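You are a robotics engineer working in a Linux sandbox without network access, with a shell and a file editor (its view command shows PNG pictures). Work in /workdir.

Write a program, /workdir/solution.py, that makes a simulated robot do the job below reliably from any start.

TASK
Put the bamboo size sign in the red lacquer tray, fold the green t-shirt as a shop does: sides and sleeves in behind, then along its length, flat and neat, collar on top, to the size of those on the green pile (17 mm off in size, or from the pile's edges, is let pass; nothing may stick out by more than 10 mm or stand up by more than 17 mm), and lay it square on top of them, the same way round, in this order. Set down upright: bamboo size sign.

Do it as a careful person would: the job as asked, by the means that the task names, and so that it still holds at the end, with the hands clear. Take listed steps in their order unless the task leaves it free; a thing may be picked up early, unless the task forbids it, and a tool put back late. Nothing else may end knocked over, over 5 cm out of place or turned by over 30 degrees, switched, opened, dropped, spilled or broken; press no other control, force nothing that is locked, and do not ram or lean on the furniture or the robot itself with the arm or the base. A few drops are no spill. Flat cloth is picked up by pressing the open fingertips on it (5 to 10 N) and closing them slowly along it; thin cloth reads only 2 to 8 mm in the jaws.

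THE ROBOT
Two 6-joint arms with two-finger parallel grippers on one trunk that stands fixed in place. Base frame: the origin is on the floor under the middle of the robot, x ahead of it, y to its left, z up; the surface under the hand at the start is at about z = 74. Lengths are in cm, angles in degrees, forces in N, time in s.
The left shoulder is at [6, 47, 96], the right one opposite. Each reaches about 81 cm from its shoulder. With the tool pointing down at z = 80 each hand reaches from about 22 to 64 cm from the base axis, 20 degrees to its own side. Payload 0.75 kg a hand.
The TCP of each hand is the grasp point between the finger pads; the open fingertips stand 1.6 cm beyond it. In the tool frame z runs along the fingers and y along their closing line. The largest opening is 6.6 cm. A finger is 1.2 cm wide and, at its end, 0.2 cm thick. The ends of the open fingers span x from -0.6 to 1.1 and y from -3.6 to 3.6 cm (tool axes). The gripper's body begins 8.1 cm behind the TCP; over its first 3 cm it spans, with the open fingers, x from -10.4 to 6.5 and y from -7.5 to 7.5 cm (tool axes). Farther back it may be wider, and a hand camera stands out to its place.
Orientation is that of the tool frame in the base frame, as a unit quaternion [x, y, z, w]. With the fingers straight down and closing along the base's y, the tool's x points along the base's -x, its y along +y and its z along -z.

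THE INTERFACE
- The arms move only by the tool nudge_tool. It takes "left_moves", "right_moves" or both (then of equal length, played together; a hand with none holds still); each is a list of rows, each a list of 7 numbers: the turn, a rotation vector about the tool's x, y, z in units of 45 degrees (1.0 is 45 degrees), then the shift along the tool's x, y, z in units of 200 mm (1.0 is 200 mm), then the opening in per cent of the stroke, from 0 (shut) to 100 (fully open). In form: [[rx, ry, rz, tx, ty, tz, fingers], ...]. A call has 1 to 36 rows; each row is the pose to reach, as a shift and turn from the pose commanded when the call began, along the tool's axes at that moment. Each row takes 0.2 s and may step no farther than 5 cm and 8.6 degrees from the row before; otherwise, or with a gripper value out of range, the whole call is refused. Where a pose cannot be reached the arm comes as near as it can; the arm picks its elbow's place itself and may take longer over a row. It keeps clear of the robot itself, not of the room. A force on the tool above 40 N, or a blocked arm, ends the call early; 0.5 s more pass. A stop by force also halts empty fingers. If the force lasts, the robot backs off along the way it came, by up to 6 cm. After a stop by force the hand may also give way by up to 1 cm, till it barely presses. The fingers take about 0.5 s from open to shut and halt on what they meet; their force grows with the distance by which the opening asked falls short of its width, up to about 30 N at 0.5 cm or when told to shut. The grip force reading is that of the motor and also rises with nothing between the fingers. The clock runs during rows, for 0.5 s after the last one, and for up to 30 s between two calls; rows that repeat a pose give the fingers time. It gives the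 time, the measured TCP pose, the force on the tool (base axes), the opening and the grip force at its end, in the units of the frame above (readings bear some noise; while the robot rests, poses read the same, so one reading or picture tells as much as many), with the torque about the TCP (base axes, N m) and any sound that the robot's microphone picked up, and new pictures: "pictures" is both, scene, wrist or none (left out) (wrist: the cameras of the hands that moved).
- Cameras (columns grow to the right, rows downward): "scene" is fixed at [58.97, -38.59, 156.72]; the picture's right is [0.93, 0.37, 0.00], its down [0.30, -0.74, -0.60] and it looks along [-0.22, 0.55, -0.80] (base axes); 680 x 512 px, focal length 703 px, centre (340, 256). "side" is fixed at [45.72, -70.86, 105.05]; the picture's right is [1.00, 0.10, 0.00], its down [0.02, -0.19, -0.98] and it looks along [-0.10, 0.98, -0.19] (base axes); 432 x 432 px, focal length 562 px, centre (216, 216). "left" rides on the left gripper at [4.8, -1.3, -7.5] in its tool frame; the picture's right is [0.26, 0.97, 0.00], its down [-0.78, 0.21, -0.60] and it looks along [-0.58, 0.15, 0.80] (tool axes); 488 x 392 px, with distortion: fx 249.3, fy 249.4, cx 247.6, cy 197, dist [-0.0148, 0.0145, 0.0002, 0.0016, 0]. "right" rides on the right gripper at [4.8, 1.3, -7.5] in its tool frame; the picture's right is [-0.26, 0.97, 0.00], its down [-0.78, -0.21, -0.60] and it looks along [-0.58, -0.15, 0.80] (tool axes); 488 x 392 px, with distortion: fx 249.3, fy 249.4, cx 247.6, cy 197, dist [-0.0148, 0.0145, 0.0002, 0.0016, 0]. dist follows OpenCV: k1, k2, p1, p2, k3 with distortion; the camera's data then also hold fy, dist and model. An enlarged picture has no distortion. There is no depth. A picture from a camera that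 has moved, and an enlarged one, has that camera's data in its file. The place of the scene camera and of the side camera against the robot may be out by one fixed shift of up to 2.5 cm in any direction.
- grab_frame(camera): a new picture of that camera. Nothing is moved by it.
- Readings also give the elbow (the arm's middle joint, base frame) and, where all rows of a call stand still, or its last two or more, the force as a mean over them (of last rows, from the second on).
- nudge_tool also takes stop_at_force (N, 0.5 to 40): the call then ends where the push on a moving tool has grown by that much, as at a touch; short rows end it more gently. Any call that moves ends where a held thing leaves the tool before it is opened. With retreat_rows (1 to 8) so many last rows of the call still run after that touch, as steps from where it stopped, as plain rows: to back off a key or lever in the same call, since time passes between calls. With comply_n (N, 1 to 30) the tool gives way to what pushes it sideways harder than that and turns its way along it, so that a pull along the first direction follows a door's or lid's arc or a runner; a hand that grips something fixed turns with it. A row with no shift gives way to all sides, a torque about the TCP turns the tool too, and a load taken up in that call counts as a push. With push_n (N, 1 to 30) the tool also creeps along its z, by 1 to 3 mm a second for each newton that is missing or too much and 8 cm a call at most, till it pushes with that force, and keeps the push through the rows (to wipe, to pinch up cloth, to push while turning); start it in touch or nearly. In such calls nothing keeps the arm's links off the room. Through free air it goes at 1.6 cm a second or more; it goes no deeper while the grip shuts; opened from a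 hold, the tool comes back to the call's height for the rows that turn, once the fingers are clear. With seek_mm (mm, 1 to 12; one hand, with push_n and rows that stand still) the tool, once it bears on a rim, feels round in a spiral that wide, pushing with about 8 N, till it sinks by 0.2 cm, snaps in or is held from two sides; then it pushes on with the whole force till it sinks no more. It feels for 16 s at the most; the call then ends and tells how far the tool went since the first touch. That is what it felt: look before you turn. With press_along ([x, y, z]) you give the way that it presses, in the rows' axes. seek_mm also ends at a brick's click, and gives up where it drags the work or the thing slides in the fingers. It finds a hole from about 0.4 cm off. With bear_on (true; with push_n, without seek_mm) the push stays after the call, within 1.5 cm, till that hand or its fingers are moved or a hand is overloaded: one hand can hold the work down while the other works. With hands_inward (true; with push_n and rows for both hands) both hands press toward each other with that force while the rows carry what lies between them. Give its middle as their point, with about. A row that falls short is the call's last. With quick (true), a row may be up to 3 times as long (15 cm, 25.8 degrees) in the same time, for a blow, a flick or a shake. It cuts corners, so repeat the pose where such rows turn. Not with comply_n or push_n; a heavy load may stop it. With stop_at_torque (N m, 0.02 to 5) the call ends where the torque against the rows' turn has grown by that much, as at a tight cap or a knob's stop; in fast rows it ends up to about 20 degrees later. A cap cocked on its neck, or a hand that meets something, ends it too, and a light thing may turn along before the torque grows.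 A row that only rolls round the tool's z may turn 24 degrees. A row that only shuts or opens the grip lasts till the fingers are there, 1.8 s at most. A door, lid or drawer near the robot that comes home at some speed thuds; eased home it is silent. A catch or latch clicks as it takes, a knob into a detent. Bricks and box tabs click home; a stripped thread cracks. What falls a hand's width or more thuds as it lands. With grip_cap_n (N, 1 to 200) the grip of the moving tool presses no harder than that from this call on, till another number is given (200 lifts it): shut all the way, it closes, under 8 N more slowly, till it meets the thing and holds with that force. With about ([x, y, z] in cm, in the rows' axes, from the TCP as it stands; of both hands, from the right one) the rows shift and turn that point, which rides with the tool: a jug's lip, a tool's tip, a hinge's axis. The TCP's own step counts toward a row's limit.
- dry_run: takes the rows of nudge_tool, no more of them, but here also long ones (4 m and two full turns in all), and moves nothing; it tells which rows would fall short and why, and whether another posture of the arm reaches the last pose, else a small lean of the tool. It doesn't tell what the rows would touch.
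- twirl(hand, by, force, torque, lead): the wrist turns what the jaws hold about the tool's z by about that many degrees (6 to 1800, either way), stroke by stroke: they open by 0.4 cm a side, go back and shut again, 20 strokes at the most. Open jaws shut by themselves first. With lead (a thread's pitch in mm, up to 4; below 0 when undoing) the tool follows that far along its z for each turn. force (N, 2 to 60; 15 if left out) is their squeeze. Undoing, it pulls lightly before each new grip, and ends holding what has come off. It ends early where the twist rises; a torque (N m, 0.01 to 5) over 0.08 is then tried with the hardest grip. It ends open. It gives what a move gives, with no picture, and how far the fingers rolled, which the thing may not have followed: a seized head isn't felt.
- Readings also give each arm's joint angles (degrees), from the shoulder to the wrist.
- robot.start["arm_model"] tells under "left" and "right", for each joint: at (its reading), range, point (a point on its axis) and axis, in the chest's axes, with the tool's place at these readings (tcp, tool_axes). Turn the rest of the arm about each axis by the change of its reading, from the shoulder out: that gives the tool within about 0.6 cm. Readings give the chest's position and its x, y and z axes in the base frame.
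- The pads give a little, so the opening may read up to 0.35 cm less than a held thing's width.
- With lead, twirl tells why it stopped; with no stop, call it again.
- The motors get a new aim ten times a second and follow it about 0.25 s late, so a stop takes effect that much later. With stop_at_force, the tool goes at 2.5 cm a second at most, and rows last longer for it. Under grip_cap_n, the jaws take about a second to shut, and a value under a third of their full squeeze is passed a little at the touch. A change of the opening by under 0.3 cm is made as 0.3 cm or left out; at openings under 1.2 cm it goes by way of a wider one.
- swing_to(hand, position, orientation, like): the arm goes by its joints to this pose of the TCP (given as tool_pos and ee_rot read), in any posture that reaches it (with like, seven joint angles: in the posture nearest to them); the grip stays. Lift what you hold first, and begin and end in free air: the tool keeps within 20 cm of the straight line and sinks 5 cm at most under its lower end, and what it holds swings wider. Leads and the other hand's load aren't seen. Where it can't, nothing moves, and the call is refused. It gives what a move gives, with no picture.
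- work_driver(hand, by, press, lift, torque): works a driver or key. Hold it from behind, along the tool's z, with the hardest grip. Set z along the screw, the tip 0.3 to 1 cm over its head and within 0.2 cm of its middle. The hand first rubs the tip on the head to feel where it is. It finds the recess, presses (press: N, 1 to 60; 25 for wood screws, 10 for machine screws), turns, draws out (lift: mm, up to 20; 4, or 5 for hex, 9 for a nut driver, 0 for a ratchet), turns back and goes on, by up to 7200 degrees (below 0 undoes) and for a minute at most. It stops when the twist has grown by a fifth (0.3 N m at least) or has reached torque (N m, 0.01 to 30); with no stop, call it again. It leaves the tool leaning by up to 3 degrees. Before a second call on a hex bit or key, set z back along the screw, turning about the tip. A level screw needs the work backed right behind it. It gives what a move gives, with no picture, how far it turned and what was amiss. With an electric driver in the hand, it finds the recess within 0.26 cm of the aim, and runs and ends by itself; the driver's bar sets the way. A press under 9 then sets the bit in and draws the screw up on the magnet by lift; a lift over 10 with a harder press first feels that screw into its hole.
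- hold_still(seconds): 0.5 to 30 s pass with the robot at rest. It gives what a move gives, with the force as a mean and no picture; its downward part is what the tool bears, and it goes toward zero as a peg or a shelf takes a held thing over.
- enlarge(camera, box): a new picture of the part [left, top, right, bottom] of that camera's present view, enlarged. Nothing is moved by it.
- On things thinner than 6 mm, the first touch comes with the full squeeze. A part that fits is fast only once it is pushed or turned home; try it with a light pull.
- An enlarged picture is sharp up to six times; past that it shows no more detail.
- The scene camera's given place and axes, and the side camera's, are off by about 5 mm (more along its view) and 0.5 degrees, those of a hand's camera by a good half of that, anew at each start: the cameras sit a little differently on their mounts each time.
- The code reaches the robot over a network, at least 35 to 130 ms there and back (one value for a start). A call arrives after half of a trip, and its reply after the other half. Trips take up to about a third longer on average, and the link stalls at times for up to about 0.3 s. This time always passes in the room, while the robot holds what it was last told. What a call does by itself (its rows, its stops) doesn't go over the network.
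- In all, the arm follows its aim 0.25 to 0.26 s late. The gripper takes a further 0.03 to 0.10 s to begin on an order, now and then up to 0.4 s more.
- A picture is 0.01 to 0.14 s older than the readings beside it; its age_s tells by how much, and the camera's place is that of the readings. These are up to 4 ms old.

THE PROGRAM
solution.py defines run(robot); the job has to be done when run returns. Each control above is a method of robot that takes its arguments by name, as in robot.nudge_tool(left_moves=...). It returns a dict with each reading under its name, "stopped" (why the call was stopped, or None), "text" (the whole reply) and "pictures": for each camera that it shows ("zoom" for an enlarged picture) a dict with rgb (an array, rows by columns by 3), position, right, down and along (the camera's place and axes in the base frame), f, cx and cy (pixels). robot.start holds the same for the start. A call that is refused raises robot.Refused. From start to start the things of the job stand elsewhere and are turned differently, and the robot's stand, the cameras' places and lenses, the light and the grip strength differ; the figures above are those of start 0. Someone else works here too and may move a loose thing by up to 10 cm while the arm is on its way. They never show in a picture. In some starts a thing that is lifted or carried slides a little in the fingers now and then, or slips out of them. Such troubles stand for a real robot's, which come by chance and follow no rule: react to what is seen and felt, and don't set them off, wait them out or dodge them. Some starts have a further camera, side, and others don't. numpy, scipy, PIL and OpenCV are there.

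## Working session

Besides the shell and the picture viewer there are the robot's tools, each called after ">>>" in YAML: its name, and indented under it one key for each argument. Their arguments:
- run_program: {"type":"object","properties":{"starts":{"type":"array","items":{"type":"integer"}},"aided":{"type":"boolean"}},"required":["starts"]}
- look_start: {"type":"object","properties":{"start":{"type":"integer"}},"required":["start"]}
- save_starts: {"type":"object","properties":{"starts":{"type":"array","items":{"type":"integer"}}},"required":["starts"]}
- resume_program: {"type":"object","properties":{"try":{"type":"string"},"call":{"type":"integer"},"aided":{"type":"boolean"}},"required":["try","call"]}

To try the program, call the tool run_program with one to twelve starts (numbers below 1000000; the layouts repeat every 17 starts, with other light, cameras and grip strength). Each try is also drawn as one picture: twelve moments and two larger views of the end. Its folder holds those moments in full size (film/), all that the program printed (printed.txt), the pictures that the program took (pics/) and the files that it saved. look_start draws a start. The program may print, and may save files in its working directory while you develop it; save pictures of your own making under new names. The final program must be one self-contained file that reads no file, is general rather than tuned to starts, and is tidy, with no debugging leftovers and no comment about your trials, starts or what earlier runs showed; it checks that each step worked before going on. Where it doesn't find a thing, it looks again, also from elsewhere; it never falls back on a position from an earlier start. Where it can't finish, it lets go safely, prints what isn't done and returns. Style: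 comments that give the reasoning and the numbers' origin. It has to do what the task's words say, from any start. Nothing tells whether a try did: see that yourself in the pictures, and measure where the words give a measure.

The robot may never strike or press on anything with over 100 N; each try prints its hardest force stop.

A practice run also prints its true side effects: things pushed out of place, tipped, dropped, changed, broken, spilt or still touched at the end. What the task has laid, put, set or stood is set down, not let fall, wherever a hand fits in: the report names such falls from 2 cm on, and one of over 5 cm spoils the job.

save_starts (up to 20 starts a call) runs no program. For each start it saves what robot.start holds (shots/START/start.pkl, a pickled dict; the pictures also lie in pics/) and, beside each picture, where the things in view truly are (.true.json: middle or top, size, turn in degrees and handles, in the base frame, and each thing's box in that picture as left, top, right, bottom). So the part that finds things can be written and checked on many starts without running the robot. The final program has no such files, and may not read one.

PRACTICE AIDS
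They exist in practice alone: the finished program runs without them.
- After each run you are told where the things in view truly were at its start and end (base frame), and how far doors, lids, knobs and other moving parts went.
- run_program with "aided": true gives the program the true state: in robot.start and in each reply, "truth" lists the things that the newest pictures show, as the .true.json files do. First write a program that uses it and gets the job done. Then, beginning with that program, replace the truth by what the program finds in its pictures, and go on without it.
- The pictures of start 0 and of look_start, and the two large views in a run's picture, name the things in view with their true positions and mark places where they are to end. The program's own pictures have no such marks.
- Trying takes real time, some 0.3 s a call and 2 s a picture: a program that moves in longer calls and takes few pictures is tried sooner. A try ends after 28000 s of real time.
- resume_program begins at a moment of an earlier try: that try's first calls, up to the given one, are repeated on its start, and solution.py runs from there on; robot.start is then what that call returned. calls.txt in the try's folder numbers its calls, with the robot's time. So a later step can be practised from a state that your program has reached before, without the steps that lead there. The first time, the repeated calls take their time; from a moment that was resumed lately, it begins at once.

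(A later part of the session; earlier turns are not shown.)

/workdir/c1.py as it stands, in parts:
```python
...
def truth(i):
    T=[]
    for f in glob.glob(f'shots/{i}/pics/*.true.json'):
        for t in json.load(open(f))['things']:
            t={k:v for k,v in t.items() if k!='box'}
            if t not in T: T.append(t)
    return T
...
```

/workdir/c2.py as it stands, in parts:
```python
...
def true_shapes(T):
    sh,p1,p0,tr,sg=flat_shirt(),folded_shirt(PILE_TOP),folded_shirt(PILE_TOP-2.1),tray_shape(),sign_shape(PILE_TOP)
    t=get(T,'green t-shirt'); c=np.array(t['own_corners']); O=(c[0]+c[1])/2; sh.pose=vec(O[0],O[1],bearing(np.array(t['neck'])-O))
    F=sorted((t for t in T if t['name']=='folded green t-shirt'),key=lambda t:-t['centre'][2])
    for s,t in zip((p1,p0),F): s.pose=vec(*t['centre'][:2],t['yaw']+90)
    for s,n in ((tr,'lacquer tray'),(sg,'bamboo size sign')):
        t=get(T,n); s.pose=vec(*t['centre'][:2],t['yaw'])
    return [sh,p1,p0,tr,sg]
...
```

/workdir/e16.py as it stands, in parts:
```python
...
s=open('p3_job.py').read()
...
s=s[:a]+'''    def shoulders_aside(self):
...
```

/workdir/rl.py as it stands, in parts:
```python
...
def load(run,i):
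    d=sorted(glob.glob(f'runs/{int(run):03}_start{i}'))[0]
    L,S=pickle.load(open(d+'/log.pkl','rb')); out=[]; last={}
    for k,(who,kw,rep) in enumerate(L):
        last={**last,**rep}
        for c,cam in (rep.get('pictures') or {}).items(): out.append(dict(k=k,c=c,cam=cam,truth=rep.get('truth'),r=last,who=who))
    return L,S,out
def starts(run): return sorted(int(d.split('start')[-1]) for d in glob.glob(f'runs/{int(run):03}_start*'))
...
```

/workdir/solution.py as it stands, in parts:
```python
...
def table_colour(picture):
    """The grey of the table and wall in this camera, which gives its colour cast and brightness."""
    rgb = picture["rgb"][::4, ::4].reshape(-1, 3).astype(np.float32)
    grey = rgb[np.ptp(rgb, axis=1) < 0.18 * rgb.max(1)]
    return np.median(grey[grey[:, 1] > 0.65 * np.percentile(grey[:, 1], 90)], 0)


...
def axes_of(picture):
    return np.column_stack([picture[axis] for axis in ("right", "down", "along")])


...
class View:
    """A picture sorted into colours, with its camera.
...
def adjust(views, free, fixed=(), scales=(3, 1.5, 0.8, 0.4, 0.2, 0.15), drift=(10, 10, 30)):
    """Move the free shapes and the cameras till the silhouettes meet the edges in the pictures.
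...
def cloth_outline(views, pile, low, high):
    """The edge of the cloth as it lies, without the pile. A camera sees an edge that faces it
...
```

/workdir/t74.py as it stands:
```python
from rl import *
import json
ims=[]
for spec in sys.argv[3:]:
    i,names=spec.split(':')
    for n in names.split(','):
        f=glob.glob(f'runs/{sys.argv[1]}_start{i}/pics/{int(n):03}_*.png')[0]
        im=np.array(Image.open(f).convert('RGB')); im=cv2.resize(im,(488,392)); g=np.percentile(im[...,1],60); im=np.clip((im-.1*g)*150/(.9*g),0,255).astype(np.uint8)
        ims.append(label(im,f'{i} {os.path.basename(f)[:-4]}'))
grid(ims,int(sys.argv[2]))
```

View /workdir/v/f1228.jpg

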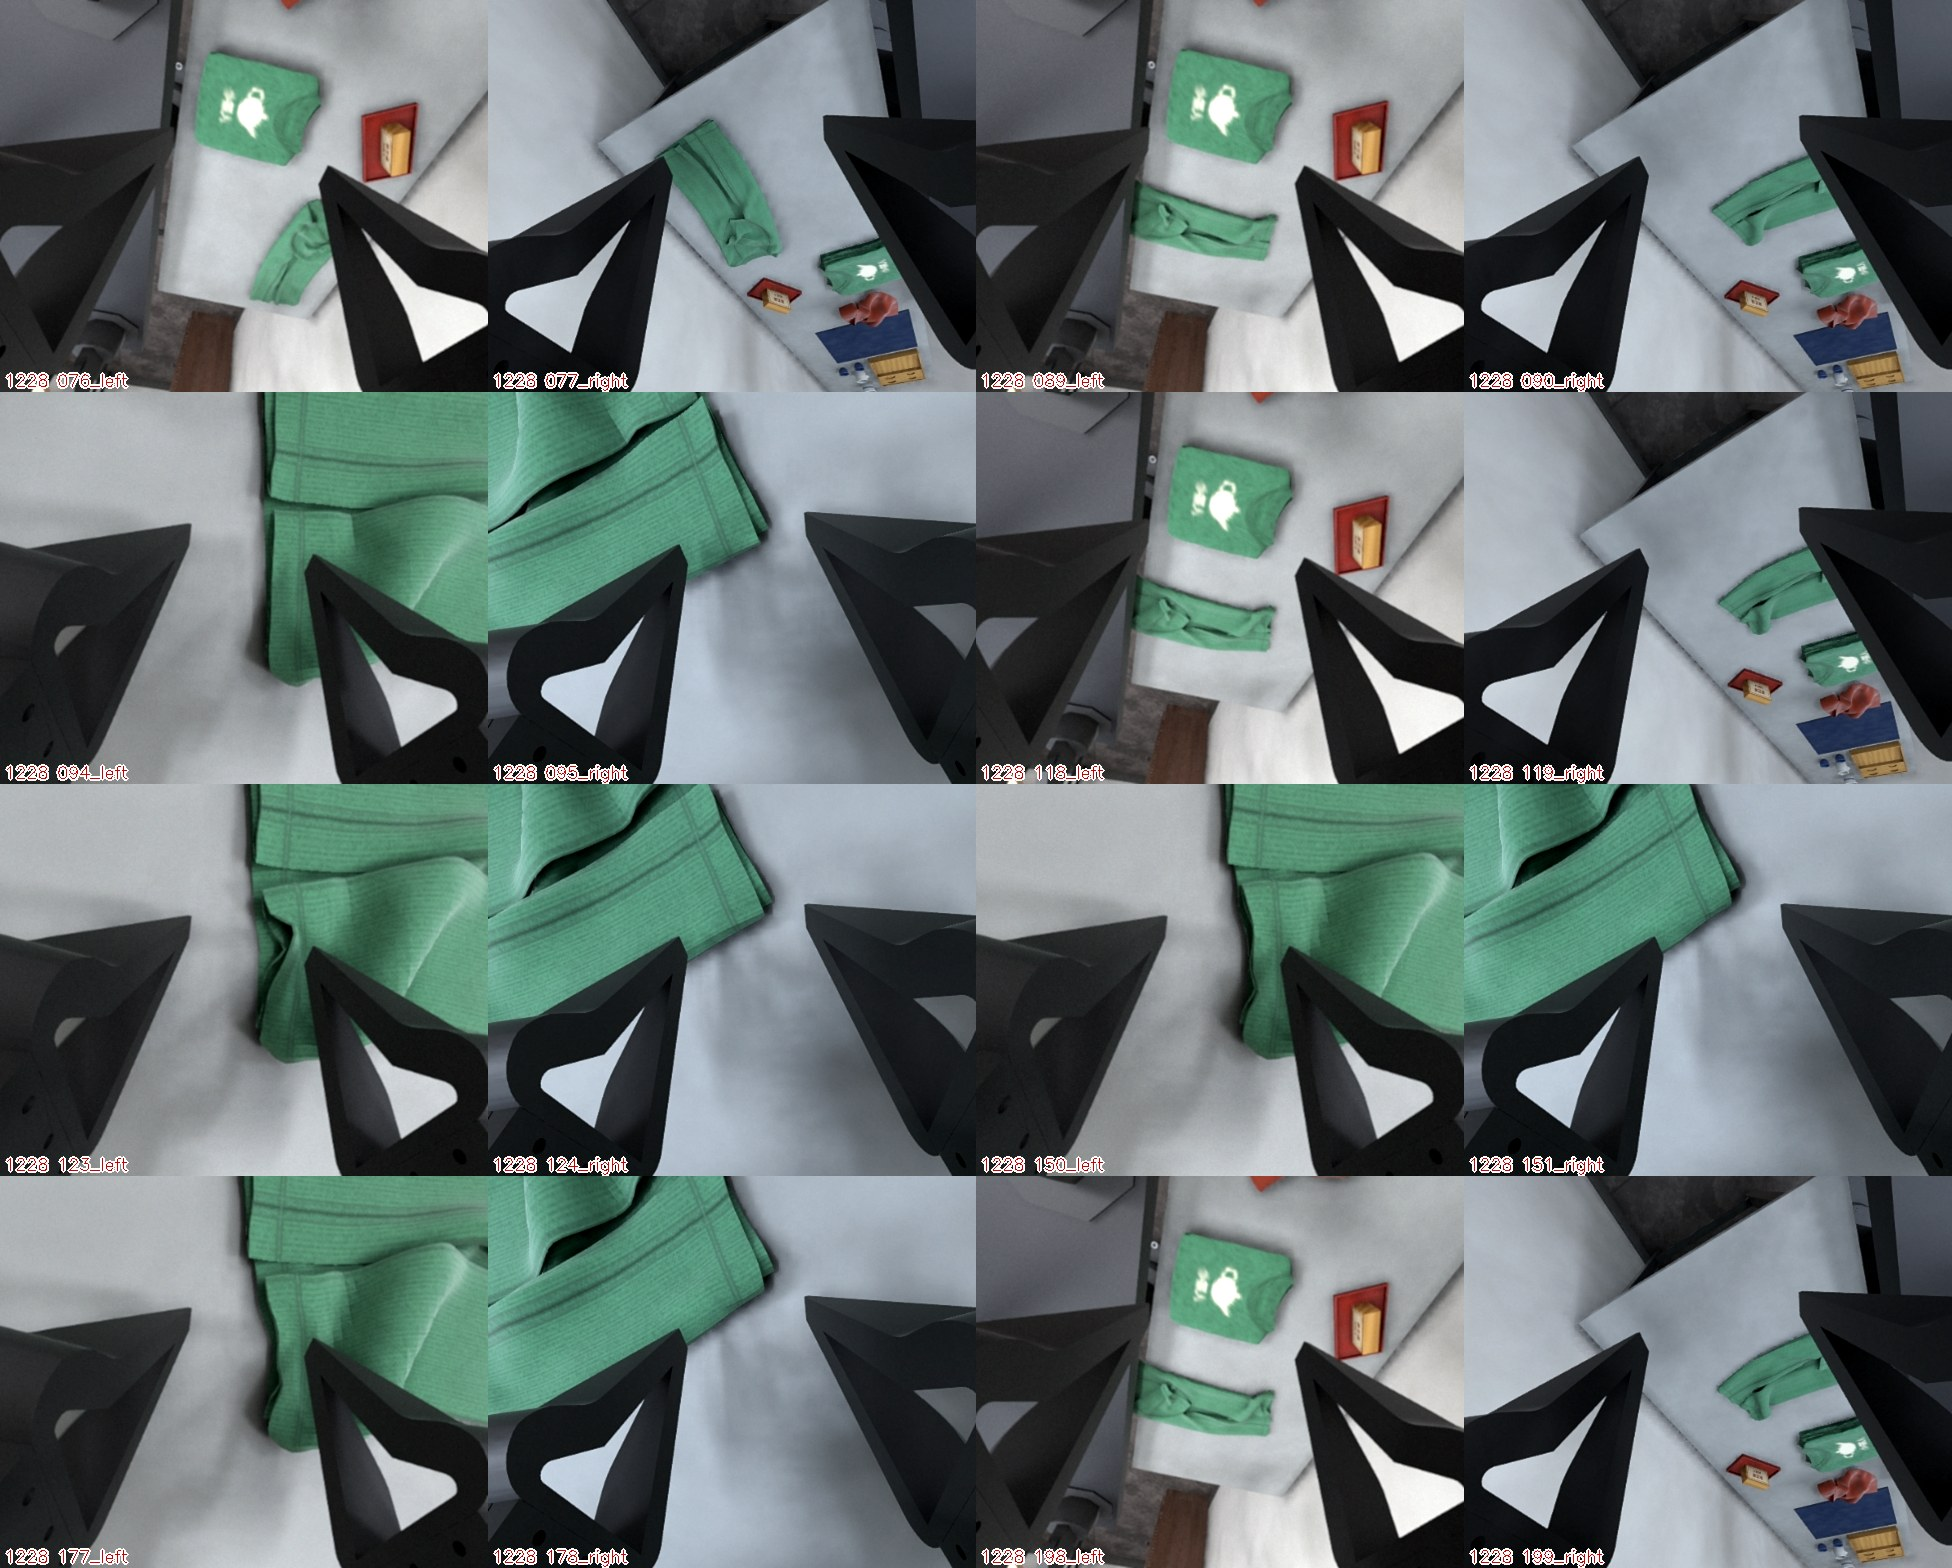

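```bash
cd /workdir; cat rl.py; cat p2_arm.py; ls -t t*.py | head -8; cat runs/029_start1228/printed.txt runs/030_start1228/printed.txt | cut -c1-220 | head -70; sed -n 70,95p runs/031_start1330/calls.txt
```

```text
"""read a run's log"""
import pickle,glob,sys,os
from c2 import *
from vis import top,project
def load(run,i):
    d=sorted(glob.glob(f'runs/{int(run):03}_start{i}'))[0]
    L,S=pickle.load(open(d+'/log.pkl','rb')); out=[]; last={}
    for k,(who,kw,rep) in enumerate(L):
        last={**last,**rep}
        for c,cam in (rep.get('pictures') or {}).items(): out.append(dict(k=k,c=c,cam=cam,truth=rep.get('truth'),r=last,who=who))
    return L,S,out
def starts(run): return sorted(int(d.split('start')[-1]) for d in glob.glob(f'runs/{int(run):03}_start*'))
def grid(ims,cols,name='v/a.jpg',w=None):
    if w: ims=[cv2.resize(i,(w,int(w*i.shape[0]/i.shape[1])),interpolation=cv2.INTER_AREA) for i in ims]
    H=max(i.shape[0] for i in ims); W=max(i.shape[1] for i in ims)
    ims=[np.pad(i,((0,H-i.shape[0]),(0,W-i.shape[1]),(0,0))) for i in ims]
    ims+=[np.zeros_like(ims[0])]*(-len(ims)%cols)
    Image.fromarray(np.vstack([np.hstack(ims[k:k+cols]) for k in range(0,len(ims),cols)])).save(name,quality=88)
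def label(im,t):
    im=np.ascontiguousarray(im); cv2.putText(im,str(t),(4,im.shape[0]-6),0,.55,(255,255,255),3); cv2.putText(im,str(t),(4,im.shape[0]-6),0,.55,(200,0,0),1); return im
def mkview(p,st=None,fitted=False):
    c=p['c']; g=st['grey'][c] if st and c in st['grey'] else table_colour(p['cam'])
    piv=tip(p['r'],c) if c in HANDS else np.array(p['cam']['position'],float)
    if fitted: return View(p['cam'],g,piv,(.03,.05),st['errors'][c])
    return View(p['cam'],g,piv,(.6,2.5) if c in HANDS else (1.3,.5))

def tp(v,**k):
    o,ax=v.camera(); cam={**v.picture,'position':o,'right':ax[:,0],'down':ax[:,1],'along':ax[:,2]}; return top(cam,**k)
# ---------------------------------------------------------------- moving

FINGERTIP = 1.6   # beyond the TCP
STROKE = 6.6      # the largest opening
SHOULDER = {"left": vec(6, 47, 96), "right": vec(6, -47, 96)}
# Corners of the gripper's body, from the fingertips along the tool's axes.
BODY = np.array([(x, side * y, z) for x, y in ((6.5, 2.5), (2.5, 7.5), (-2.5, 7.5), (-10.4, 2.5))
                 for side in (1, -1) for z in (-9.7, -13)])


def spare_reach(hand, tip, turn):
    """How much farther the wrist could go. From the arm model: links of 30.6 and 30 cm, 21.6 cm
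    from wrist to fingertips, and an upper arm that can't sink under 4.6 cm above the shoulder."""
    wrist = tip - 21.6 * turn[:, 2] - SHOULDER[hand]
    if wrist[2] > 9:
        return 60.3 - np.linalg.norm(wrist)
    return 30.25 + np.sqrt(max(30 ** 2 - (wrist[2] - 4.6) ** 2, 0)) - np.hypot(*wrist[:2])


class Arms:
    """Moves both arms through poses of the base frame, keeping track of what was commanded."""

    def __init__(self, robot):
        self.robot, self.readings = robot, robot.start
        self.aim = {hand: self.pose(hand) for hand in HANDS}
        self.opening = {hand: self.width(hand) for hand in HANDS}
        self.wall = np.inf  # the x that the hands' bodies stay short of

    def pose(self, hand):
        turn = Rotation.from_quat(self.readings[hand + "_ee_rot"]).as_matrix()
        return vec(*self.readings[hand + "_tool_pos"]) + FINGERTIP * turn[:, 2], turn

    def tip(self, hand):
        return self.pose(hand)[0]

    def width(self, hand):
        return self.readings[hand + "_width"]

    def lag(self, hand):
        """How far the soft arm rests from its aim."""
        return self.aim[hand][0] - self.tip(hand)

    def within_reach(self, hand, tip, turn):
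        """The pose, with the fingers leant as far as it takes to get there and to keep off the wall."""
        away = bearing(tip - SHOULDER[hand])
        # Fingers that dip by less than 25 degrees would line up with the forearm, and the wrist would flip.
        turn = max((lean(angle, away) @ turn for angle in range(0, 61, 2)),
                   key=lambda t: (t[2, 2] < -0.42, min(spare_reach(hand, tip, t), 1.5)))
        return tip, min((lean(angle, 0) @ turn for angle in range(0, 41, 2)),
                        key=lambda t: max(tip[0] + max(BODY @ t[0]), self.wall))

    def move(self, ways, speed=14, rows=1, hold=0, **options):
        """Go through each hand's list of (tip, turn, opening); what is left out or None stays.

        Each leg takes at least `rows` rows, and the last pose is kept for `hold` more.
        Returns whether the end was reached."""
        most_turn = 22 if options.get("quick") else 8  # degrees a row, under the limits 25.8 and 8.6
        paths = {hand: [(*self.aim[hand], self.opening[hand])] for hand in ways}
        for leg in zip(*ways.values()):
            ends = {hand: [old if new is None else new for old, new in zip(paths[hand][-1], (*goal, None, None))]
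                    for hand, goal in zip(ways, leg)}
            twists = {hand: Rotation.from_matrix(paths[hand][-1][1].T @ ends[hand][1]).as_rotvec() for hand in ways}
            count = int(np.ceil(max(rows, *(np.linalg.norm(ends[h][0] - paths[h][-1][0]) / (0.2 * speed) for h in ways),
                                    *(np.degrees(np.linalg.norm(twists[h])) / most_turn for h in ways))))
            for hand, (end, _, final) in ends.items():
                tip, turn, opening = paths[hand][-1]
                for t in np.arange(1, count + 1) / count:
                    # The fingers shut by degrees but open at once: small steps open are slow.
                    paths[hand].append((tip + t * (end - tip), turn @ cv2.Rodrigues(t * twists[hand])[0],
                                        max(final, opening + t * (final - opening))))
        paths = {hand: path[1:] + path[-1:] * hold for hand, path in paths.items()}
        length = len(next(iter(paths.values())))
        return all(self.send({hand: path[k:k + 36] for hand, path in paths.items()}, options)
                   for k in range(0, length, 36))

    def send(self, paths, options):
        moves = {}
        for hand, path in paths.items():
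            start, axes = self.aim[hand]
            moves[hand + "_moves"] = [
                [*(Rotation.from_matrix(axes.T @ turn).as_rotvec(degrees=True) / 45).tolist(),
                 *(axes.T @ (tip - start - FINGERTIP * (turn[:, 2] - axes[:, 2])) / 20).tolist(),
                 float(np.clip(100 * opening / STROKE, 0, 100))] for tip, turn, opening in path]
        reply = self.robot.nudge_tool(**moves, **options)
        self.readings = {**self.readings, **reply}
        arrived = not reply["stopped"] and "out of reach" not in reply["text"]
        for hand, path in paths.items():
            tip, turn, self.opening[hand] = path[-1]
            if not arrived:
                tip, turn = self.pose(hand)
            elif "push_n" in options:
                # Pressing has moved the aim; the arm gives about 1.1 mm a newton.
                tip = tip + turn[:, 2] * (self.tip(hand)[2] - 0.11 * options["push_n"] - tip[2]) / turn[2, 2]
            self.aim[hand] = tip, turn
        expect(not reply["stopped"] or "left the tool" in reply["stopped"], "a hand has met something", Missed)
        return arrived

    def reach(self, ways, **options):
        """Go through (tip, turn) poses, leaning the fingers where a place is too far."""
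        return self.move({hand: [self.within_reach(hand, *pose) for pose in way] for hand, way in ways.items()}, **options)

    def travel(self, ways, **options):
        """Go fast through free air. The wrists roll by way of straight ahead, where they have no stop."""
        def halfway(start, end):
            yaws = [bearing(-turn[:, 0]) for turn in (start[1], end[1])]
            turned = about(UP, (yaws[1] - yaws[0]) / 2)
            between = Rotation.from_matrix([turned @ start[1], turned.T @ end[1]]).mean()
            return (start[0] + end[0]) / 2, between.as_matrix(), *end[2:]

        return self.move({hand: [halfway(self.aim[hand], way[0]), *way] for hand, way in ways.items()},
                         speed=45, quick=True, **options)

    def shift(self, steps, opening=None, **options):
        return self.move({hand: [(*self.within_reach(hand, self.aim[hand][0] + step, self.aim[hand][1]), opening)]
                          for hand, step in steps.items()}, **options)

    def settle(self, hand, tip, turn):
        """Go to a pose by the joints, which also makes the commanded pose known again."""
        reply = self.robot.swing_to(hand=hand, position=(tip - FINGERTIP * turn[:, 2]).tolist(),
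                                    orientation=Rotation.from_matrix(turn).as_quat().tolist(),
                                    like=self.robot.start[hand + "_joint angles"])
        self.readings = {**self.readings, **reply}
        self.aim[hand] = tip, turn


t79.py
t78.py
t77.py
t74.py
t76.py
t75.py
t73.py
t72.py
start ('left', [32.93, 2.06, 74.12], 0.2, 32.8, [-5.4, 5.1, 6.9]) ('right', [43.13, -26.83, 74.23], 0.0, 7.9, [-5.1, -2.1, 5.2]) None
lifted ('left', [33.04, 2.49, 74.18], 0.2, 32.9, [1.5, -4.4, 0.0]) ('right', [42.82, -27.1, 74.37], 0.0, 8.2, [1.1, 1.2, -4.1]) None
start [43.13, -26.83, 74.23] 0.0 7.9 [-5.1, -2.1, 5.2] [7.9 1.3]
pressed [40.86, -26.85, 74.36] 4.62 0.3 [-2.9, -2.4, 10.4] [8.1 0.3]
('shut', 0.65, 8, 4, 2.4, 1) [43.2, -26.42, 74.23] 0.2 18.7 [-5.5, -0.9, 5.9] [8.2 0.4]
70 98.0 s grab_frame
71 100.5 s nudge_tool
72 102.2 s nudge_tool
73 103.0 s nudge_tool
74 106.0 s nudge_tool
75 107.4 s nudge_tool
76 109.5 s nudge_tool
77 110.7 s nudge_tool
78 111.9 s nudge_tool
79 114.5 s nudge_tool
80 115.4 s swing_to
81 115.5 s grab_frame
82 115.6 s grab_frame
83 115.7 s grab_frame
84 117.9 s nudge_tool
85 119.2 s nudge_tool
86 119.3 s grab_frame
87 119.4 s grab_frame
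88 121.6 s nudge_tool
89 127.4 s nudge_tool
90 128.3 s nudge_tool
91 130.9 s nudge_tool
92 131.0 s grab_frame
93 131.0 s grab_frame
94 131.1 s grab_frame
95 133.7 s nudge_tool
```

```bash
cd /workdir; grep -n "^def \|^class \|    def " p1_vis.py; sed -n '/^class View/,/def trace/p' p1_vis.py; cat build.sh final.py; ls runs/031_start1330/pics | grep png | tr '\n' ' '
```

```text
3:def mirrored(half):
8:def rectangle(length, width):
26:class Shape:
29:    def __init__(self, colour, points, normals, levels, pose=(0, 0, 0)):
35:    def polygon(cls, colour, corners, levels):
44:    def part(self, wanted=lambda along, across: along < np.inf):
50:    def fixed_to(self, pose):
56:    def yaw(self):
59:    def point(self, along=0.0, across=0.0, z=TABLE):
62:    def local(self, points):
65:    def axes(self):
69:    def graze(self, origin, rays):
83:def table_colour(picture):
90:def lens_of(picture):
95:def axes_of(picture):
99:def unproject(picture, pixels):
108:def mount_error(picture, side, tip, turn):
126:class View:
133:    def __init__(self, picture, grey, pivot, spread, error=None):
157:    def cleaned(mask, convex=False):
164:    def camera(self):
169:    def trace(self, colour):
190:    def holes(self, colour):
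194:    def on_plane(self, rays, z):
199:    def strays(self, shapes):
208:    def evidence(self, colour, points):
219:def search(views, shape, yaws, step=0.5):
242:def adjust(views, free, fixed=(), scales=(3, 1.5, 0.8, 0.4, 0.2, 0.15), drift=(10, 10, 30)):
290:def flat_shirt():
294:def folded_shirt(top):
298:def tray_shape():
302:def sign_shape(foot, thickness=SIGN_THICKNESS, height=SIGN_HEIGHT):
306:def cloth_outline(views, pile, low, high):
332:def lay_along(shape, outline, reach=8, swing=28):
351:def side_of(outline, frame, facing, start, end):
class View:
    """A picture sorted into colours, with its camera.

    `error` is how far the camera truly lies from where it is read: a shift, and a turn about
    `pivot`. It is expected within `spread` (cm, degrees) of the value first given.
    """

    def __init__(self, picture, grey, pivot, spread, error=None):
        self.picture, self.pivot = picture, pivot
        self.spread = np.repeat(spread, 3)
        self.expected = np.zeros(6) if error is None else error
        self.error = self.expected.copy()
        r, g, b = cv2.split(cv2.GaussianBlur(picture["rgb"].astype(np.float32), (0, 0), 0.9) / grey)
        # Each threshold lies about halfway between the thing and the table. Of the warm
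        # colours, the lacquer has a hue of 0.06, the tea towel 0.14 and the bamboo 0.6.
        warm = (r - b) / (r + 0.06) - 0.27
        hue = (g - b) / np.maximum(r - b, 0.02)
        self.strength = {"green": (g - np.maximum(r, (r + b) / 2)) / (g + 0.06) - 0.11,
                         "red": warm, "wood": warm}
        self.masks = {"green": self.cleaned(self.strength["green"] > 0),
                      "red": self.cleaned((warm > 0) & (cv2.medianBlur(hue, 5) < 0.11)),
                      "wood": self.cleaned((warm > 0) & (hue > 0.42), convex=True)}
        # The robot is black, and hides what is behind it. Dark bands under 1 cm wide are shadows.
        dark = (np.maximum(r, g) < 0.48) & ~self.masks["green"] & ~self.masks["red"] & ~self.masks["wood"]
        band = max(5, int(picture["f"] / (picture["position"][2] - TABLE)) | 1)
        solid = cv2.erode(dark.astype(np.uint8), np.ones((band, band)), borderValue=0)
        self.hidden = cv2.dilate(dark * cv2.dilate(solid, np.ones((band, band)), iterations=3), np.ones((9, 9))) > 0
        self.hidden[:3] = self.hidden[-3:] = self.hidden[:, :3] = self.hidden[:, -3:] = True
        self.traced = {}

    @staticmethod
    def cleaned(mask, convex=False):
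        """The mask without specks and holes (the print), and if convex without notches (the label)."""
        mask = cv2.morphologyEx(mask.astype(np.uint8), cv2.MORPH_OPEN, np.ones((3, 3)))
        contours = cv2.findContours(mask, cv2.RETR_EXTERNAL, cv2.CHAIN_APPROX_NONE)[0]
        large = [cv2.convexHull(c) if convex else c for c in contours if cv2.contourArea(c) > 120]
        return cv2.drawContours(np.zeros_like(mask), large, -1, 1, -1) > 0

    def camera(self):
        """The camera's corrected place, and its axes as columns."""
        turn = cv2.Rodrigues(np.radians(self.error[3:]))[0]
        return self.pivot + self.error[:3] + turn @ (self.picture["position"] - self.pivot), turn @ axes_of(self.picture)

    def trace(self, colour):
cat p0_head.py p1_vis.py p2_arm.py p3_job.py dev.py var.py > solution.py
"""python3 final.py [out] : the final program, without development lines"""
import re,sys
s=''.join(open(f).read().rstrip('\n')+'\n\n\n' for f in ('p0_head.py','p1_vis.py','p2_arm.py','p3_job.py')).rstrip('\n')+'\n'
s=''.join(l for l in s.splitlines(True) if not re.match(r'\s*(note|snap|stage)\(',l))
compile(s,'solution.py','exec')
open(sys.argv[1] if len(sys.argv)>1 else 'solution.py','w').write(s)
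000_left.png 000_right.png 000_scene.png 000_side.png 002_left.png 003_right.png 004_scene.png 006_left.png 013_left.png 014_right.png 015_scene.png 022_left.png 023_right.png 024_scene.png 027_left.png 028_right.png 035_left.png 036_right.png 037_scene.png 040_left.png 041_right.png 057_left.png 058_right.png 059_scene.png 062_left.png 063_right.png 077_left.png 078_right.png 079_scene.png 082_left.png 083_right.png 097_left.png 098_right.png 099_scene.png 102_left.png 103_right.png 109_left.png 110_right.png 111_scene.png 114_left.png 115_right.png 123_left.png 124_right.png 126_scene.png 135_left.png 136_right.png 137_scene.png 144_left.png 145_right.png 146_scene.png 149_left.png 150_right.png 153_left.png 154_right.png 174_left.png 175_right.png 176_scene.png 183_left.png 184_right.png 185_scene.png 
```

```bash
cd /workdir; sed -n 30,82p runs/031_start1330/calls.txt | awk '{printf "%s:%s:%s  ", $1,$2,substr($4,1,1)}'; echo; sed -n 30,100p runs/031_start1228/calls.txt | awk '{printf "%s:%s:%s  ", $1,$2,substr($4,1,1)}'; echo; sed -n 30,100p runs/031_start1326/calls.txt | awk '{printf "%s:%s:%s  ", $1,$2,substr($4,1,1)}'; python3 t74.py 031 4 1330:58,59,62,63,78,79,82,83,97,98,99,110; cp v/a.jpg v/f1330.jpg; cat t78.py; cat dev.py; cat var.py
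```

```text
30:35.4:n  31:35.4:g  32:35.5:g  33:35.5:g  34:37.5:n  35:38.9:n  36:39.0:g  37:39.0:g  38:39.9:n  39:42.8:n  40:50.6:n  41:51.4:n  42:52.5:n  43:55.7:n  44:61.0:n  45:67.0:n  46:68.5:n  47:70.8:n  48:70.8:g  49:70.9:g  50:71.0:g  51:72.9:n  52:74.3:n  53:74.3:g  54:74.4:g  55:76.8:n  56:78.6:n  57:79.4:n  58:82.3:n  59:84.0:n  60:89.0:n  61:90.8:n  62:92.2:n  63:94.4:n  64:94.4:g  65:94.5:g  66:94.5:g  67:96.5:n  68:97.9:n  69:98.0:g  70:98.0:g  71:100.5:n  72:102.2:n  73:103.0:n  74:106.0:n  75:107.4:n  76:109.5:n  77:110.7:n  78:111.9:n  79:114.5:n  80:115.4:s  81:115.5:g  82:115.6:g  
30:34.5:n  31:34.5:g  32:34.6:g  33:34.7:g  34:36.7:n  35:38.0:n  36:38.1:g  37:38.1:g  38:38.9:n  39:41.9:n  40:48.9:n  41:49.8:n  42:50.9:n  43:54.1:n  44:59.4:n  45:66.3:n  46:67.8:n  47:70.0:n  48:70.1:g  49:70.2:g  50:70.2:g  51:72.2:n  52:73.6:n  53:73.6:g  54:73.7:g  55:76.1:n  56:77.9:n  57:78.7:n  58:81.6:n  59:83.0:n  60:84.0:n  61:85.0:n  62:86.2:n  63:88.8:n  64:88.9:g  65:88.9:g  66:89.0:g  67:91.2:n  68:92.6:n  69:92.6:g  70:92.7:g  71:94.9:n  72:100.7:n  73:101.8:n  74:104.3:n  75:104.4:g  76:104.5:g  77:104.5:g  78:107.3:n  79:108.7:n  80:108.7:g  81:108.8:g  82:111.2:n  83:113.2:n  84:113.9:n  85:114.9:n  86:116.0:n  87:118.6:n  88:120.4:n  89:121.1:n  90:122.2:n  91:123.4:n  92:126.4:n  93:128.1:n  94:128.9:n  95:130.9:n  96:132.3:n  97:133.5:n  98:136.4:n  99:137.3:s  100:137.3:g  
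30:34.7:n  31:34.8:g  32:34.8:g  33:34.9:g  34:36.8:n  35:38.2:n  36:38.2:g  37:38.3:g  38:39.1:n  39:42.0:n  40:44.8:n  41:45.5:n  42:46.7:n  43:49.9:n  44:55.1:n  45:57.2:n  46:59.0:n  47:61.2:n  48:61.3:g  49:61.3:g  50:61.4:g  51:63.3:n  52:64.6:n  53:64.7:g  54:64.8:g  55:67.1:n  56:68.9:n  57:69.7:n  58:73.0:n  59:74.3:n  60:76.1:n  61:77.1:n  62:78.2:n  63:80.8:n  64:80.9:g  65:80.9:g  66:81.0:g  67:83.3:n  68:84.7:n  69:84.7:g  70:84.8:g  71:87.0:n  72:92.8:n  73:93.7:n  74:96.3:n  75:96.3:g  76:96.4:g  77:96.4:g  78:99.0:n  79:100.4:n  80:100.4:g  81:100.5:g  82:102.9:n  83:104.6:n  84:105.4:n  85:107.4:n  86:108.9:n  87:111.7:n  88:111.7:g  89:111.8:g  90:111.8:g  91:114.3:n  92:115.8:n  93:116.8:n  94:117.7:n  95:118.9:n  96:120.0:n  97:123.0:n  98:123.8:s  99:123.8:g  100:123.9:g  from rl import *
ims=[]
for run,i in [(24,922),(24,722),(23,827),(24,926),(24,930),(24,928),(25,211),(25,724)]:
    L,S,P=load(run,i); K={s[0]:s[1] for s in S}
    for p in P:
        if p['c']=='left' and K['lay_on_pile']<p['k'] and 'clamp' in p['who'] and p['r']['left_width']<2:
            im=np.array(p['cam']['rgb'])[0:300,20:400].astype(float); g=np.median(im[...,1][im[...,1]>im[...,0]*1.3]); im=np.clip((im-.2*g)*160/(.8*g),0,255).astype(np.uint8)
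            ims.append(label(im,f"{run} {i} {p['r']['left_width']} z{tip(p['r'],'left')[2]:.1f}"))
grid(ims,4)


# ================= development wrapper (not part of the final program)
import os, pickle, time, traceback
_f = open('log.txt', 'w') if 'runs' in os.getcwd() else None
def _log(*a): print(*a, file=_f, flush=True)
def note(*a): _log('  #', *[np.round(np.array(x, float), 2).tolist() if not isinstance(x, str) else x for x in a])
def startno(): return int(os.getcwd().split('start')[-1].split('_')[0])
class _Proxy:
    def __init__(s, r): s.r = r; s.start = r.start; s.Refused = r.Refused; s.L = [('start', {}, r.start)]; s.job = None
    def __getattr__(s, name):
        def call(**kw):
            rep = getattr(s.r, name)(**kw)
            who = [f.name for f in traceback.extract_stack()[:-1] if f.name not in ('send', '<genexpr>', 'move', '<dictcomp>', '<listcomp>', 'run', '<module>', '_run_code', '_run_module_as_main')][-3:]
            s.L.append(('.'.join(who), kw, rep))
            if name != 'grab_frame':
                o = f"[{len(s.L)-1}] {'.'.join(who)} t={rep.get('time')}" + (f" STOP={rep['stopped']}" if rep.get('stopped') else '')
                for h in HANDS:
                    if h + '_moves' in kw or kw.get('hand') == h:
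                        R = Rotation.from_quat(rep[h + '_ee_rot']).as_matrix()
                        o += f" | {h[0]} {(rep[h+'_tool_pos']+1.6*R[:,2]).round(1).tolist()} F={np.round(rep[h+'_force']).astype(int).tolist()} w={rep[h+'_width']} g={rep[h+'_gripper_force']:.0f}"
                x = [l for l in rep['text'].split('\n') if l and not l.startswith(('stops so far', 'left_', 'right_', 'chest', 'time', 'left joints', 'right joints', 'picture'))]
                _log(o + (f'\n   TEXT {x}' if x else ''))
            return rep
        return call
_px = None
P = {}
def snap(*cams):
    for c in cams:
        if c in _px.start['pictures']: _px.grab_frame(camera=c)
def stage(job, name):
    _px.job = job
    _log(f'== {name} (after call {len(_px.L)-1}) cpu={time.process_time():.1f}')
    _px.S.append((name, len(_px.L) - 1, dict(grey=dict(job.grey), errors=dict(job.errors), middle=job.middle, poses=[s.pose.copy() for s in (job.shirt, job.tray, job.sign, *job.pile)])))
    if name == STOP_AT: raise Failed('stop here')
_run = run
def run(robot):
    global _px
    _px = _Proxy(robot); _px.S = []
    P.update(VARIANTS.get(startno(), {})); _log(P)
    try: _run(_px)
    except Exception: _log(traceback.format_exc())
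    finally:
        if _f: pickle.dump((_px.L, _px.S), open('log.pkl', 'wb'))


STOP_AT = None
VARIANTS = {}
```

View /workdir/v/f1330.jpg

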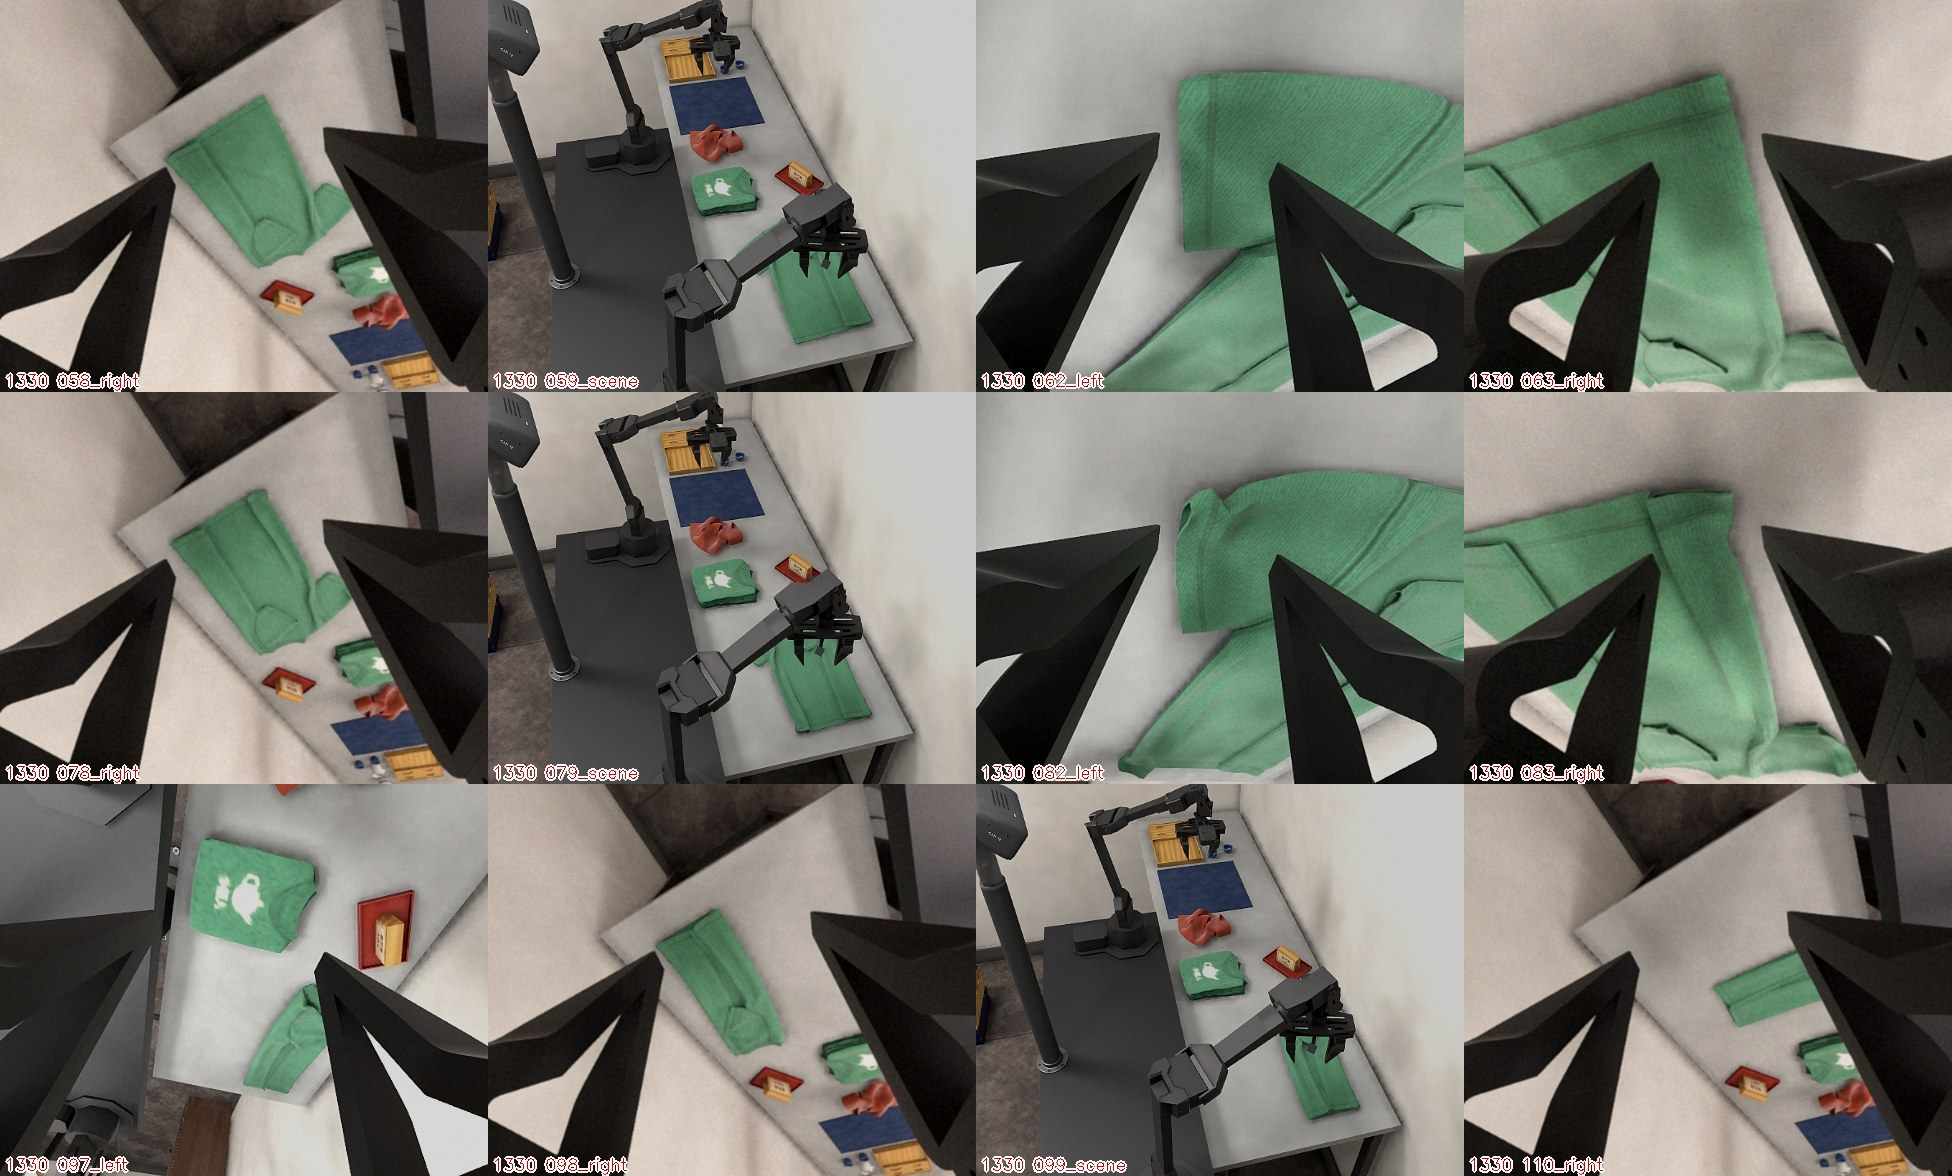

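```bash
cd /workdir; grep -h "^STRIP_WIDTH\|^HEM_WIDTH" runs/024_start922/solution.py runs/025_start211/solution.py runs/028_start1228/solution.py | cut -c1-40; ls runs/024_start922/pics | grep -c true; cat > t80.py <<'EOF'
from rl import *
import json, importlib.util
from multiprocessing import Pool
sp=importlib.util.spec_from_file_location('fin','old/final_031.py'); F=importlib.util.module_from_spec(sp); sp.loader.exec_module(F)
def pic(f):
    c=json.load(open(f[:-3]+'json')); c={k:np.array(v) if isinstance(v,list) else v for k,v in c.items()}; c['rgb']=np.array(Image.open(f).convert('RGB')); return c
MO={'left':(np.array([4.8,-1.3,-7.5]),np.array([[.26,.97,0],[-.78,.21,-.6],[-.58,.15,.8]]).T),'right':(np.array([4.8,1.3,-7.5]),np.array([[-.26,.97,0],[-.78,-.21,-.6],[-.58,-.15,.8]]).T)}
def tool(p,h):
    R=Rotation.from_matrix(F.axes_of(p)@np.linalg.inv(MO[h][1])).as_matrix(); return p['position']-R@MO[h][0]+1.6*R[:,2],R
def one(i):
    d=f'runs/031_start{i}/pics'; fs=sorted(glob.glob(d+'/*.png')); fs=[f for f in fs if '/000_' not in f]
    nm=[f.split('_')[-1][:-4] for f in fs]
    V={};G={}
    for k,c in enumerate(('left','right','scene')):
        p=pic(fs[k]); G[c]=F.table_colour(p); V[c]=F.View(p,G[c],tool(p,c)[0] if c!='scene' else p['position'],(.6,2.5) if c!='scene' else (1.3,.5))
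    F.adjust(list(V.values()),[],true_shapes(truth(i%17)))
    out=f"{i} look err R {V['right'].error.round(1)} L {V['left'].error.round(1)}"
    for k,f in enumerate(fs):
        if nm[k]!='right': continue
        c=json.load(open(f[:-3]+'json')); c={a:np.array(v) if isinstance(v,list) else v for a,v in c.items()}; t,R=tool(c,'right')
        if t[0]>50 and t[2]<79 and t[1]>-14:
            L=[]
            for j,h in ((k-4,'left'),(k-3,'right')):
                p=pic(fs[j]); L.append(F.View(p,G[h],tool(p,h)[0],(.05,.1),V[h].error))
            pile=[s for s in true_shapes(truth(i%17)) if s.colour=='green' and s.levels[-1]>75]
            o=F.cloth_outline(L,pile,74.4,75.0); P=o.points; e=P[(P[:,0]>P[:,0].max()-5)&(P[:,1]<18)]
            for j,h in ((k-1,'left'),(k,'right')):
                p=pic(fs[j]); t,R=tool(p,h); v=F.View(p,G[h],t,F.MOVED_ERROR,F.LASTING*V[h].error); F.adjust([v],[],[o],F.CLOSE)
                out+=f"\n    {h[0]} tip {t.round(1)} z {R[:,2].round(2)} y {R[:,1].round(2)} err {v.error.round(1)} hem x {np.percentile(e[:,0],70):.1f} y {e[:,1].min():.1f} {e[:,1].max():.1f}"
            break
    return out
with Pool(6) as p: print('\n'.join(p.map(one,starts(31))))
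EOF
timeout 200 python3 t80.py
```

```text
STRIP_WIDTH = FOLDED_WIDTH - 1.4  # betw
HEM_WIDTH = STRIP_WIDTH - 1.6     # the 
STRIP_WIDTH = FOLDED_WIDTH - 1.1  # betw
HEM_WIDTH = STRIP_WIDTH - 1.4     # the 
STRIP_WIDTH = FOLDED_WIDTH - 1.5  # betw
HEM_WIDTH = STRIP_WIDTH - 1.5     # the 
0
1228 look err R [ 0.1  0.   0.6 -0.8 -0.7 -1.9] L [-0.1  0.6  0.2  1.8  1.6  1. ]
    l tip [55.5  2.5 77.1] z [ 0.04 -0.62 -0.78] y [-1.    0.01 -0.06] err [-0.   0.1  0.   0.4  0.3 -0.2] hem x 55.1 y -8.8 9.1
    r tip [55.2 -7.7 76.4] z [-0.07  0.54 -0.84] y [ 1.   -0.   -0.08] err [-0.5  0.1  0.  -0.3 -0.1 -1.3] hem x 55.1 y -8.8 9.1
1237 look err R [-0.3 -0.1  0.4 -2.3  1.   2.5] L [-0.2 -0.3 -0.  -2.6 -1.7  2.5]
    l tip [54.2  4.2 76.8] z [-0.01 -0.57 -0.82] y [-1.   -0.04  0.03] err [ 0.1 -0.4 -0.1 -0.8 -0.6  3.1] hem x 54.2 y -10.2 6.4
    r tip [54.4 -6.9 76.5] z [-0.09  0.53 -0.85] y [ 1.    0.03 -0.08] err [ 0.1 -0.1 -0.  -0.5  0.2  3. ] hem x 54.2 y -10.2 6.4
1326 look err R [-0.3 -0.1  0.7 -0.4  0.1  1.1] L [-0.3  0.1  0.2 -0.4  0.   1.9]
    l tip [55.6  4.  77.1] z [ 0.02 -0.59 -0.81] y [-1.   -0.02 -0.  ] err [ 0.   0.  -0.  -0.2 -0.1  0.4] hem x 55.1 y -10.1 6.9
    r tip [55.6 -7.  76.2] z [-0.04  0.57 -0.82] y [ 1.    0.02 -0.03] err [ 0.  -0.4  0.  -0.  -0.   1.9] hem x 55.1 y -10.1 6.9
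1327 look err R [-0.2  0.1  0.2  2.8 -0.8  2.8] L [-0.3 -0.2 -0.2 -1.6 -0.3  1.3]
    l tip [55.   3.1 77.2] z [ 0.02 -0.59 -0.81] y [-1.   -0.02 -0.  ] err [ 0.1  0.   0.1 -0.8  0.1  1.5] hem x 54.5 y -10.1 6.1
    r tip [55.2 -8.  76.6] z [-0.08  0.54 -0.84] y [ 1.    0.02 -0.08] err [ 0.1 -0.1  0.   1.  -0.3  2.1] hem x 54.5 y -10.1 6.1
1330 look err R [-0.3 -0.1  0.5 -0.9 -0.5 -2.1] L [ 0.3  0.4 -0.5  1.9  1.6  1.3]
    l tip [54.2  4.3 76.7] z [-0.01 -0.6  -0.8 ] y [-1.    0.03 -0.02] err [-0.5 -0.  -0.1  0.6  0.6 -0.3] hem x 54.6 y -9.3 6.4
    r tip [54.7 -7.5 76.2] z [-0.05  0.53 -0.85] y [ 1.   -0.04 -0.08] err [-0.1  0.2  0.  -0.1 -0.2 -1.2] hem x 54.6 y -9.3 6.4
1332 look err R [-0.3 -0.1  0.6  1.8  1.1 -1.1] L [-0.3  0.4  0.3 -0.1  1.   2.4]
    l tip [56.1  3.  77.3] z [ 0.05 -0.61 -0.79] y [-1.   -0.   -0.06] err [-0.2 -0.1  0.3 -0.8  0.8  1.6] hem x 55.1 y -10.1 6.6
    r tip [55.6 -7.3 76.4] z [-0.05  0.56 -0.83] y [ 1.    0.   -0.05] err [-0.1  0.  -0.   0.6  0.3 -0.5] hem x 55.1 y -10.1 6.6
1333 look err R [-0.1  0.1  0.2  0.3 -3.  -0.5] L [-0.2  0.1 -0.1  3.9 -1.4  0.3]
    l tip [53.8  4.7 77.1] z [-0.03 -0.53 -0.85] y [-0.99 -0.07  0.08] err [ 0.  -0.  -0.1  1.  -0.5 -1.1] hem x 54.1 y -8.5 8.2
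    r tip [54.5 -5.7 76.2] z [-0.04  0.59 -0.81] y [ 1.    0.07 -0.  ] err [ 0.1  0.2 -0.   0.  -1.  -1. ] hem x 54.1 y -8.5 8.2
1335 look err R [-0.   0.2  0.2 -1.7 -0.6  1.2] L [-0.1  0.2  0.2 -1.2 -0.2  1.8]
    l tip [54.4  4.5 77.3] z [-0.01 -0.55 -0.84] y [-1.   -0.04  0.05] err [-0.2  0.3  0.  -0.2 -0.   1.9] hem x 54.6 y -8.8 8.0
    r tip [54.7 -6.  76.3] z [-0.06  0.57 -0.82] y [ 1.    0.05 -0.03] err [-0.2 -0.3 -0.1 -0.5 -0.2  2.2] hem x 54.6 y -8.8 8.0
1337 look err R [-0.1  0.2 -0.1  1.1 -0.3 -0.7] L [-0.  -0.5 -0.7 -0.9 -1.3 -0.3]
    l tip [55.3  4.  76.7] z [ 0.   -0.57 -0.82] y [-1.   -0.04  0.03] err [ 0.  -0.4 -0.1 -0.4 -0.5  0.1] hem x 55.1 y -9.8 6.6
    r tip [55.4 -6.4 76.4] z [-0.05  0.57 -0.82] y [ 1.    0.05 -0.03] err [ 0.1  0.1 -0.   0.4 -0.2 -0.6] hem x 55.1 y -9.8 6.6
1338 look err R [-0.3 -0.1 -0.1 -2.5  0.1 -0.2] L [-0.3 -0.1 -0.  -1.9 -0.3  2.8]
    l tip [54.1  3.8 76.6] z [-0.03 -0.53 -0.85] y [-0.99 -0.08  0.08] err [ 0.   0.1  0.  -0.5 -0.1  2.6] hem x 54.4 y -9.6 7.2
    r tip [54.6 -7.  75.7] z [-0.06  0.57 -0.82] y [ 1.    0.09 -0.01] err [-0.5  0.3  0.  -0.6  0.1  1.3] hem x 54.4 y -9.6 7.2
1339 look err R [-0.3 -0.1  0.  -2.5  1.   2.2] L [-0.4 -0.1  0.4 -2.3 -1.8  2. ]
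    l tip [54.9  2.9 77. ] z [ 0.02 -0.59 -0.81] y [-1.   -0.03 -0.01] err [ 0.3 -0.1 -0.1 -0.6 -0.8  2.4] hem x 54.4 y -10.9 5.8
    r tip [55.2 -8.1 76.7] z [-0.06  0.56 -0.83] y [ 1.    0.04 -0.05] err [-0.  -0.2  0.  -0.5  0.2  3.3] hem x 54.4 y -10.9 5.8
1341 look err R [-0.2 -0.4  0.9 -1.8 -0.3 -6.5] L [-0.2  0.   0.1  1.8  0.3  0.7]
    l tip [56.4  2.6 76.8] z [ 0.07 -0.64 -0.77] y [-1.   -0.01 -0.08] err [ 0.   0.1 -0.   0.5  0.  -1. ] hem x 56.1 y -10.9 6.5
    r tip [56.7 -7.2 76.5] z [-0.    0.59 -0.8 ] y [1.   0.02 0.01] err [-0.4 -0.1  0.  -0.5  0.  -4.9] hem x 56.1 y -10.9 6.5
```

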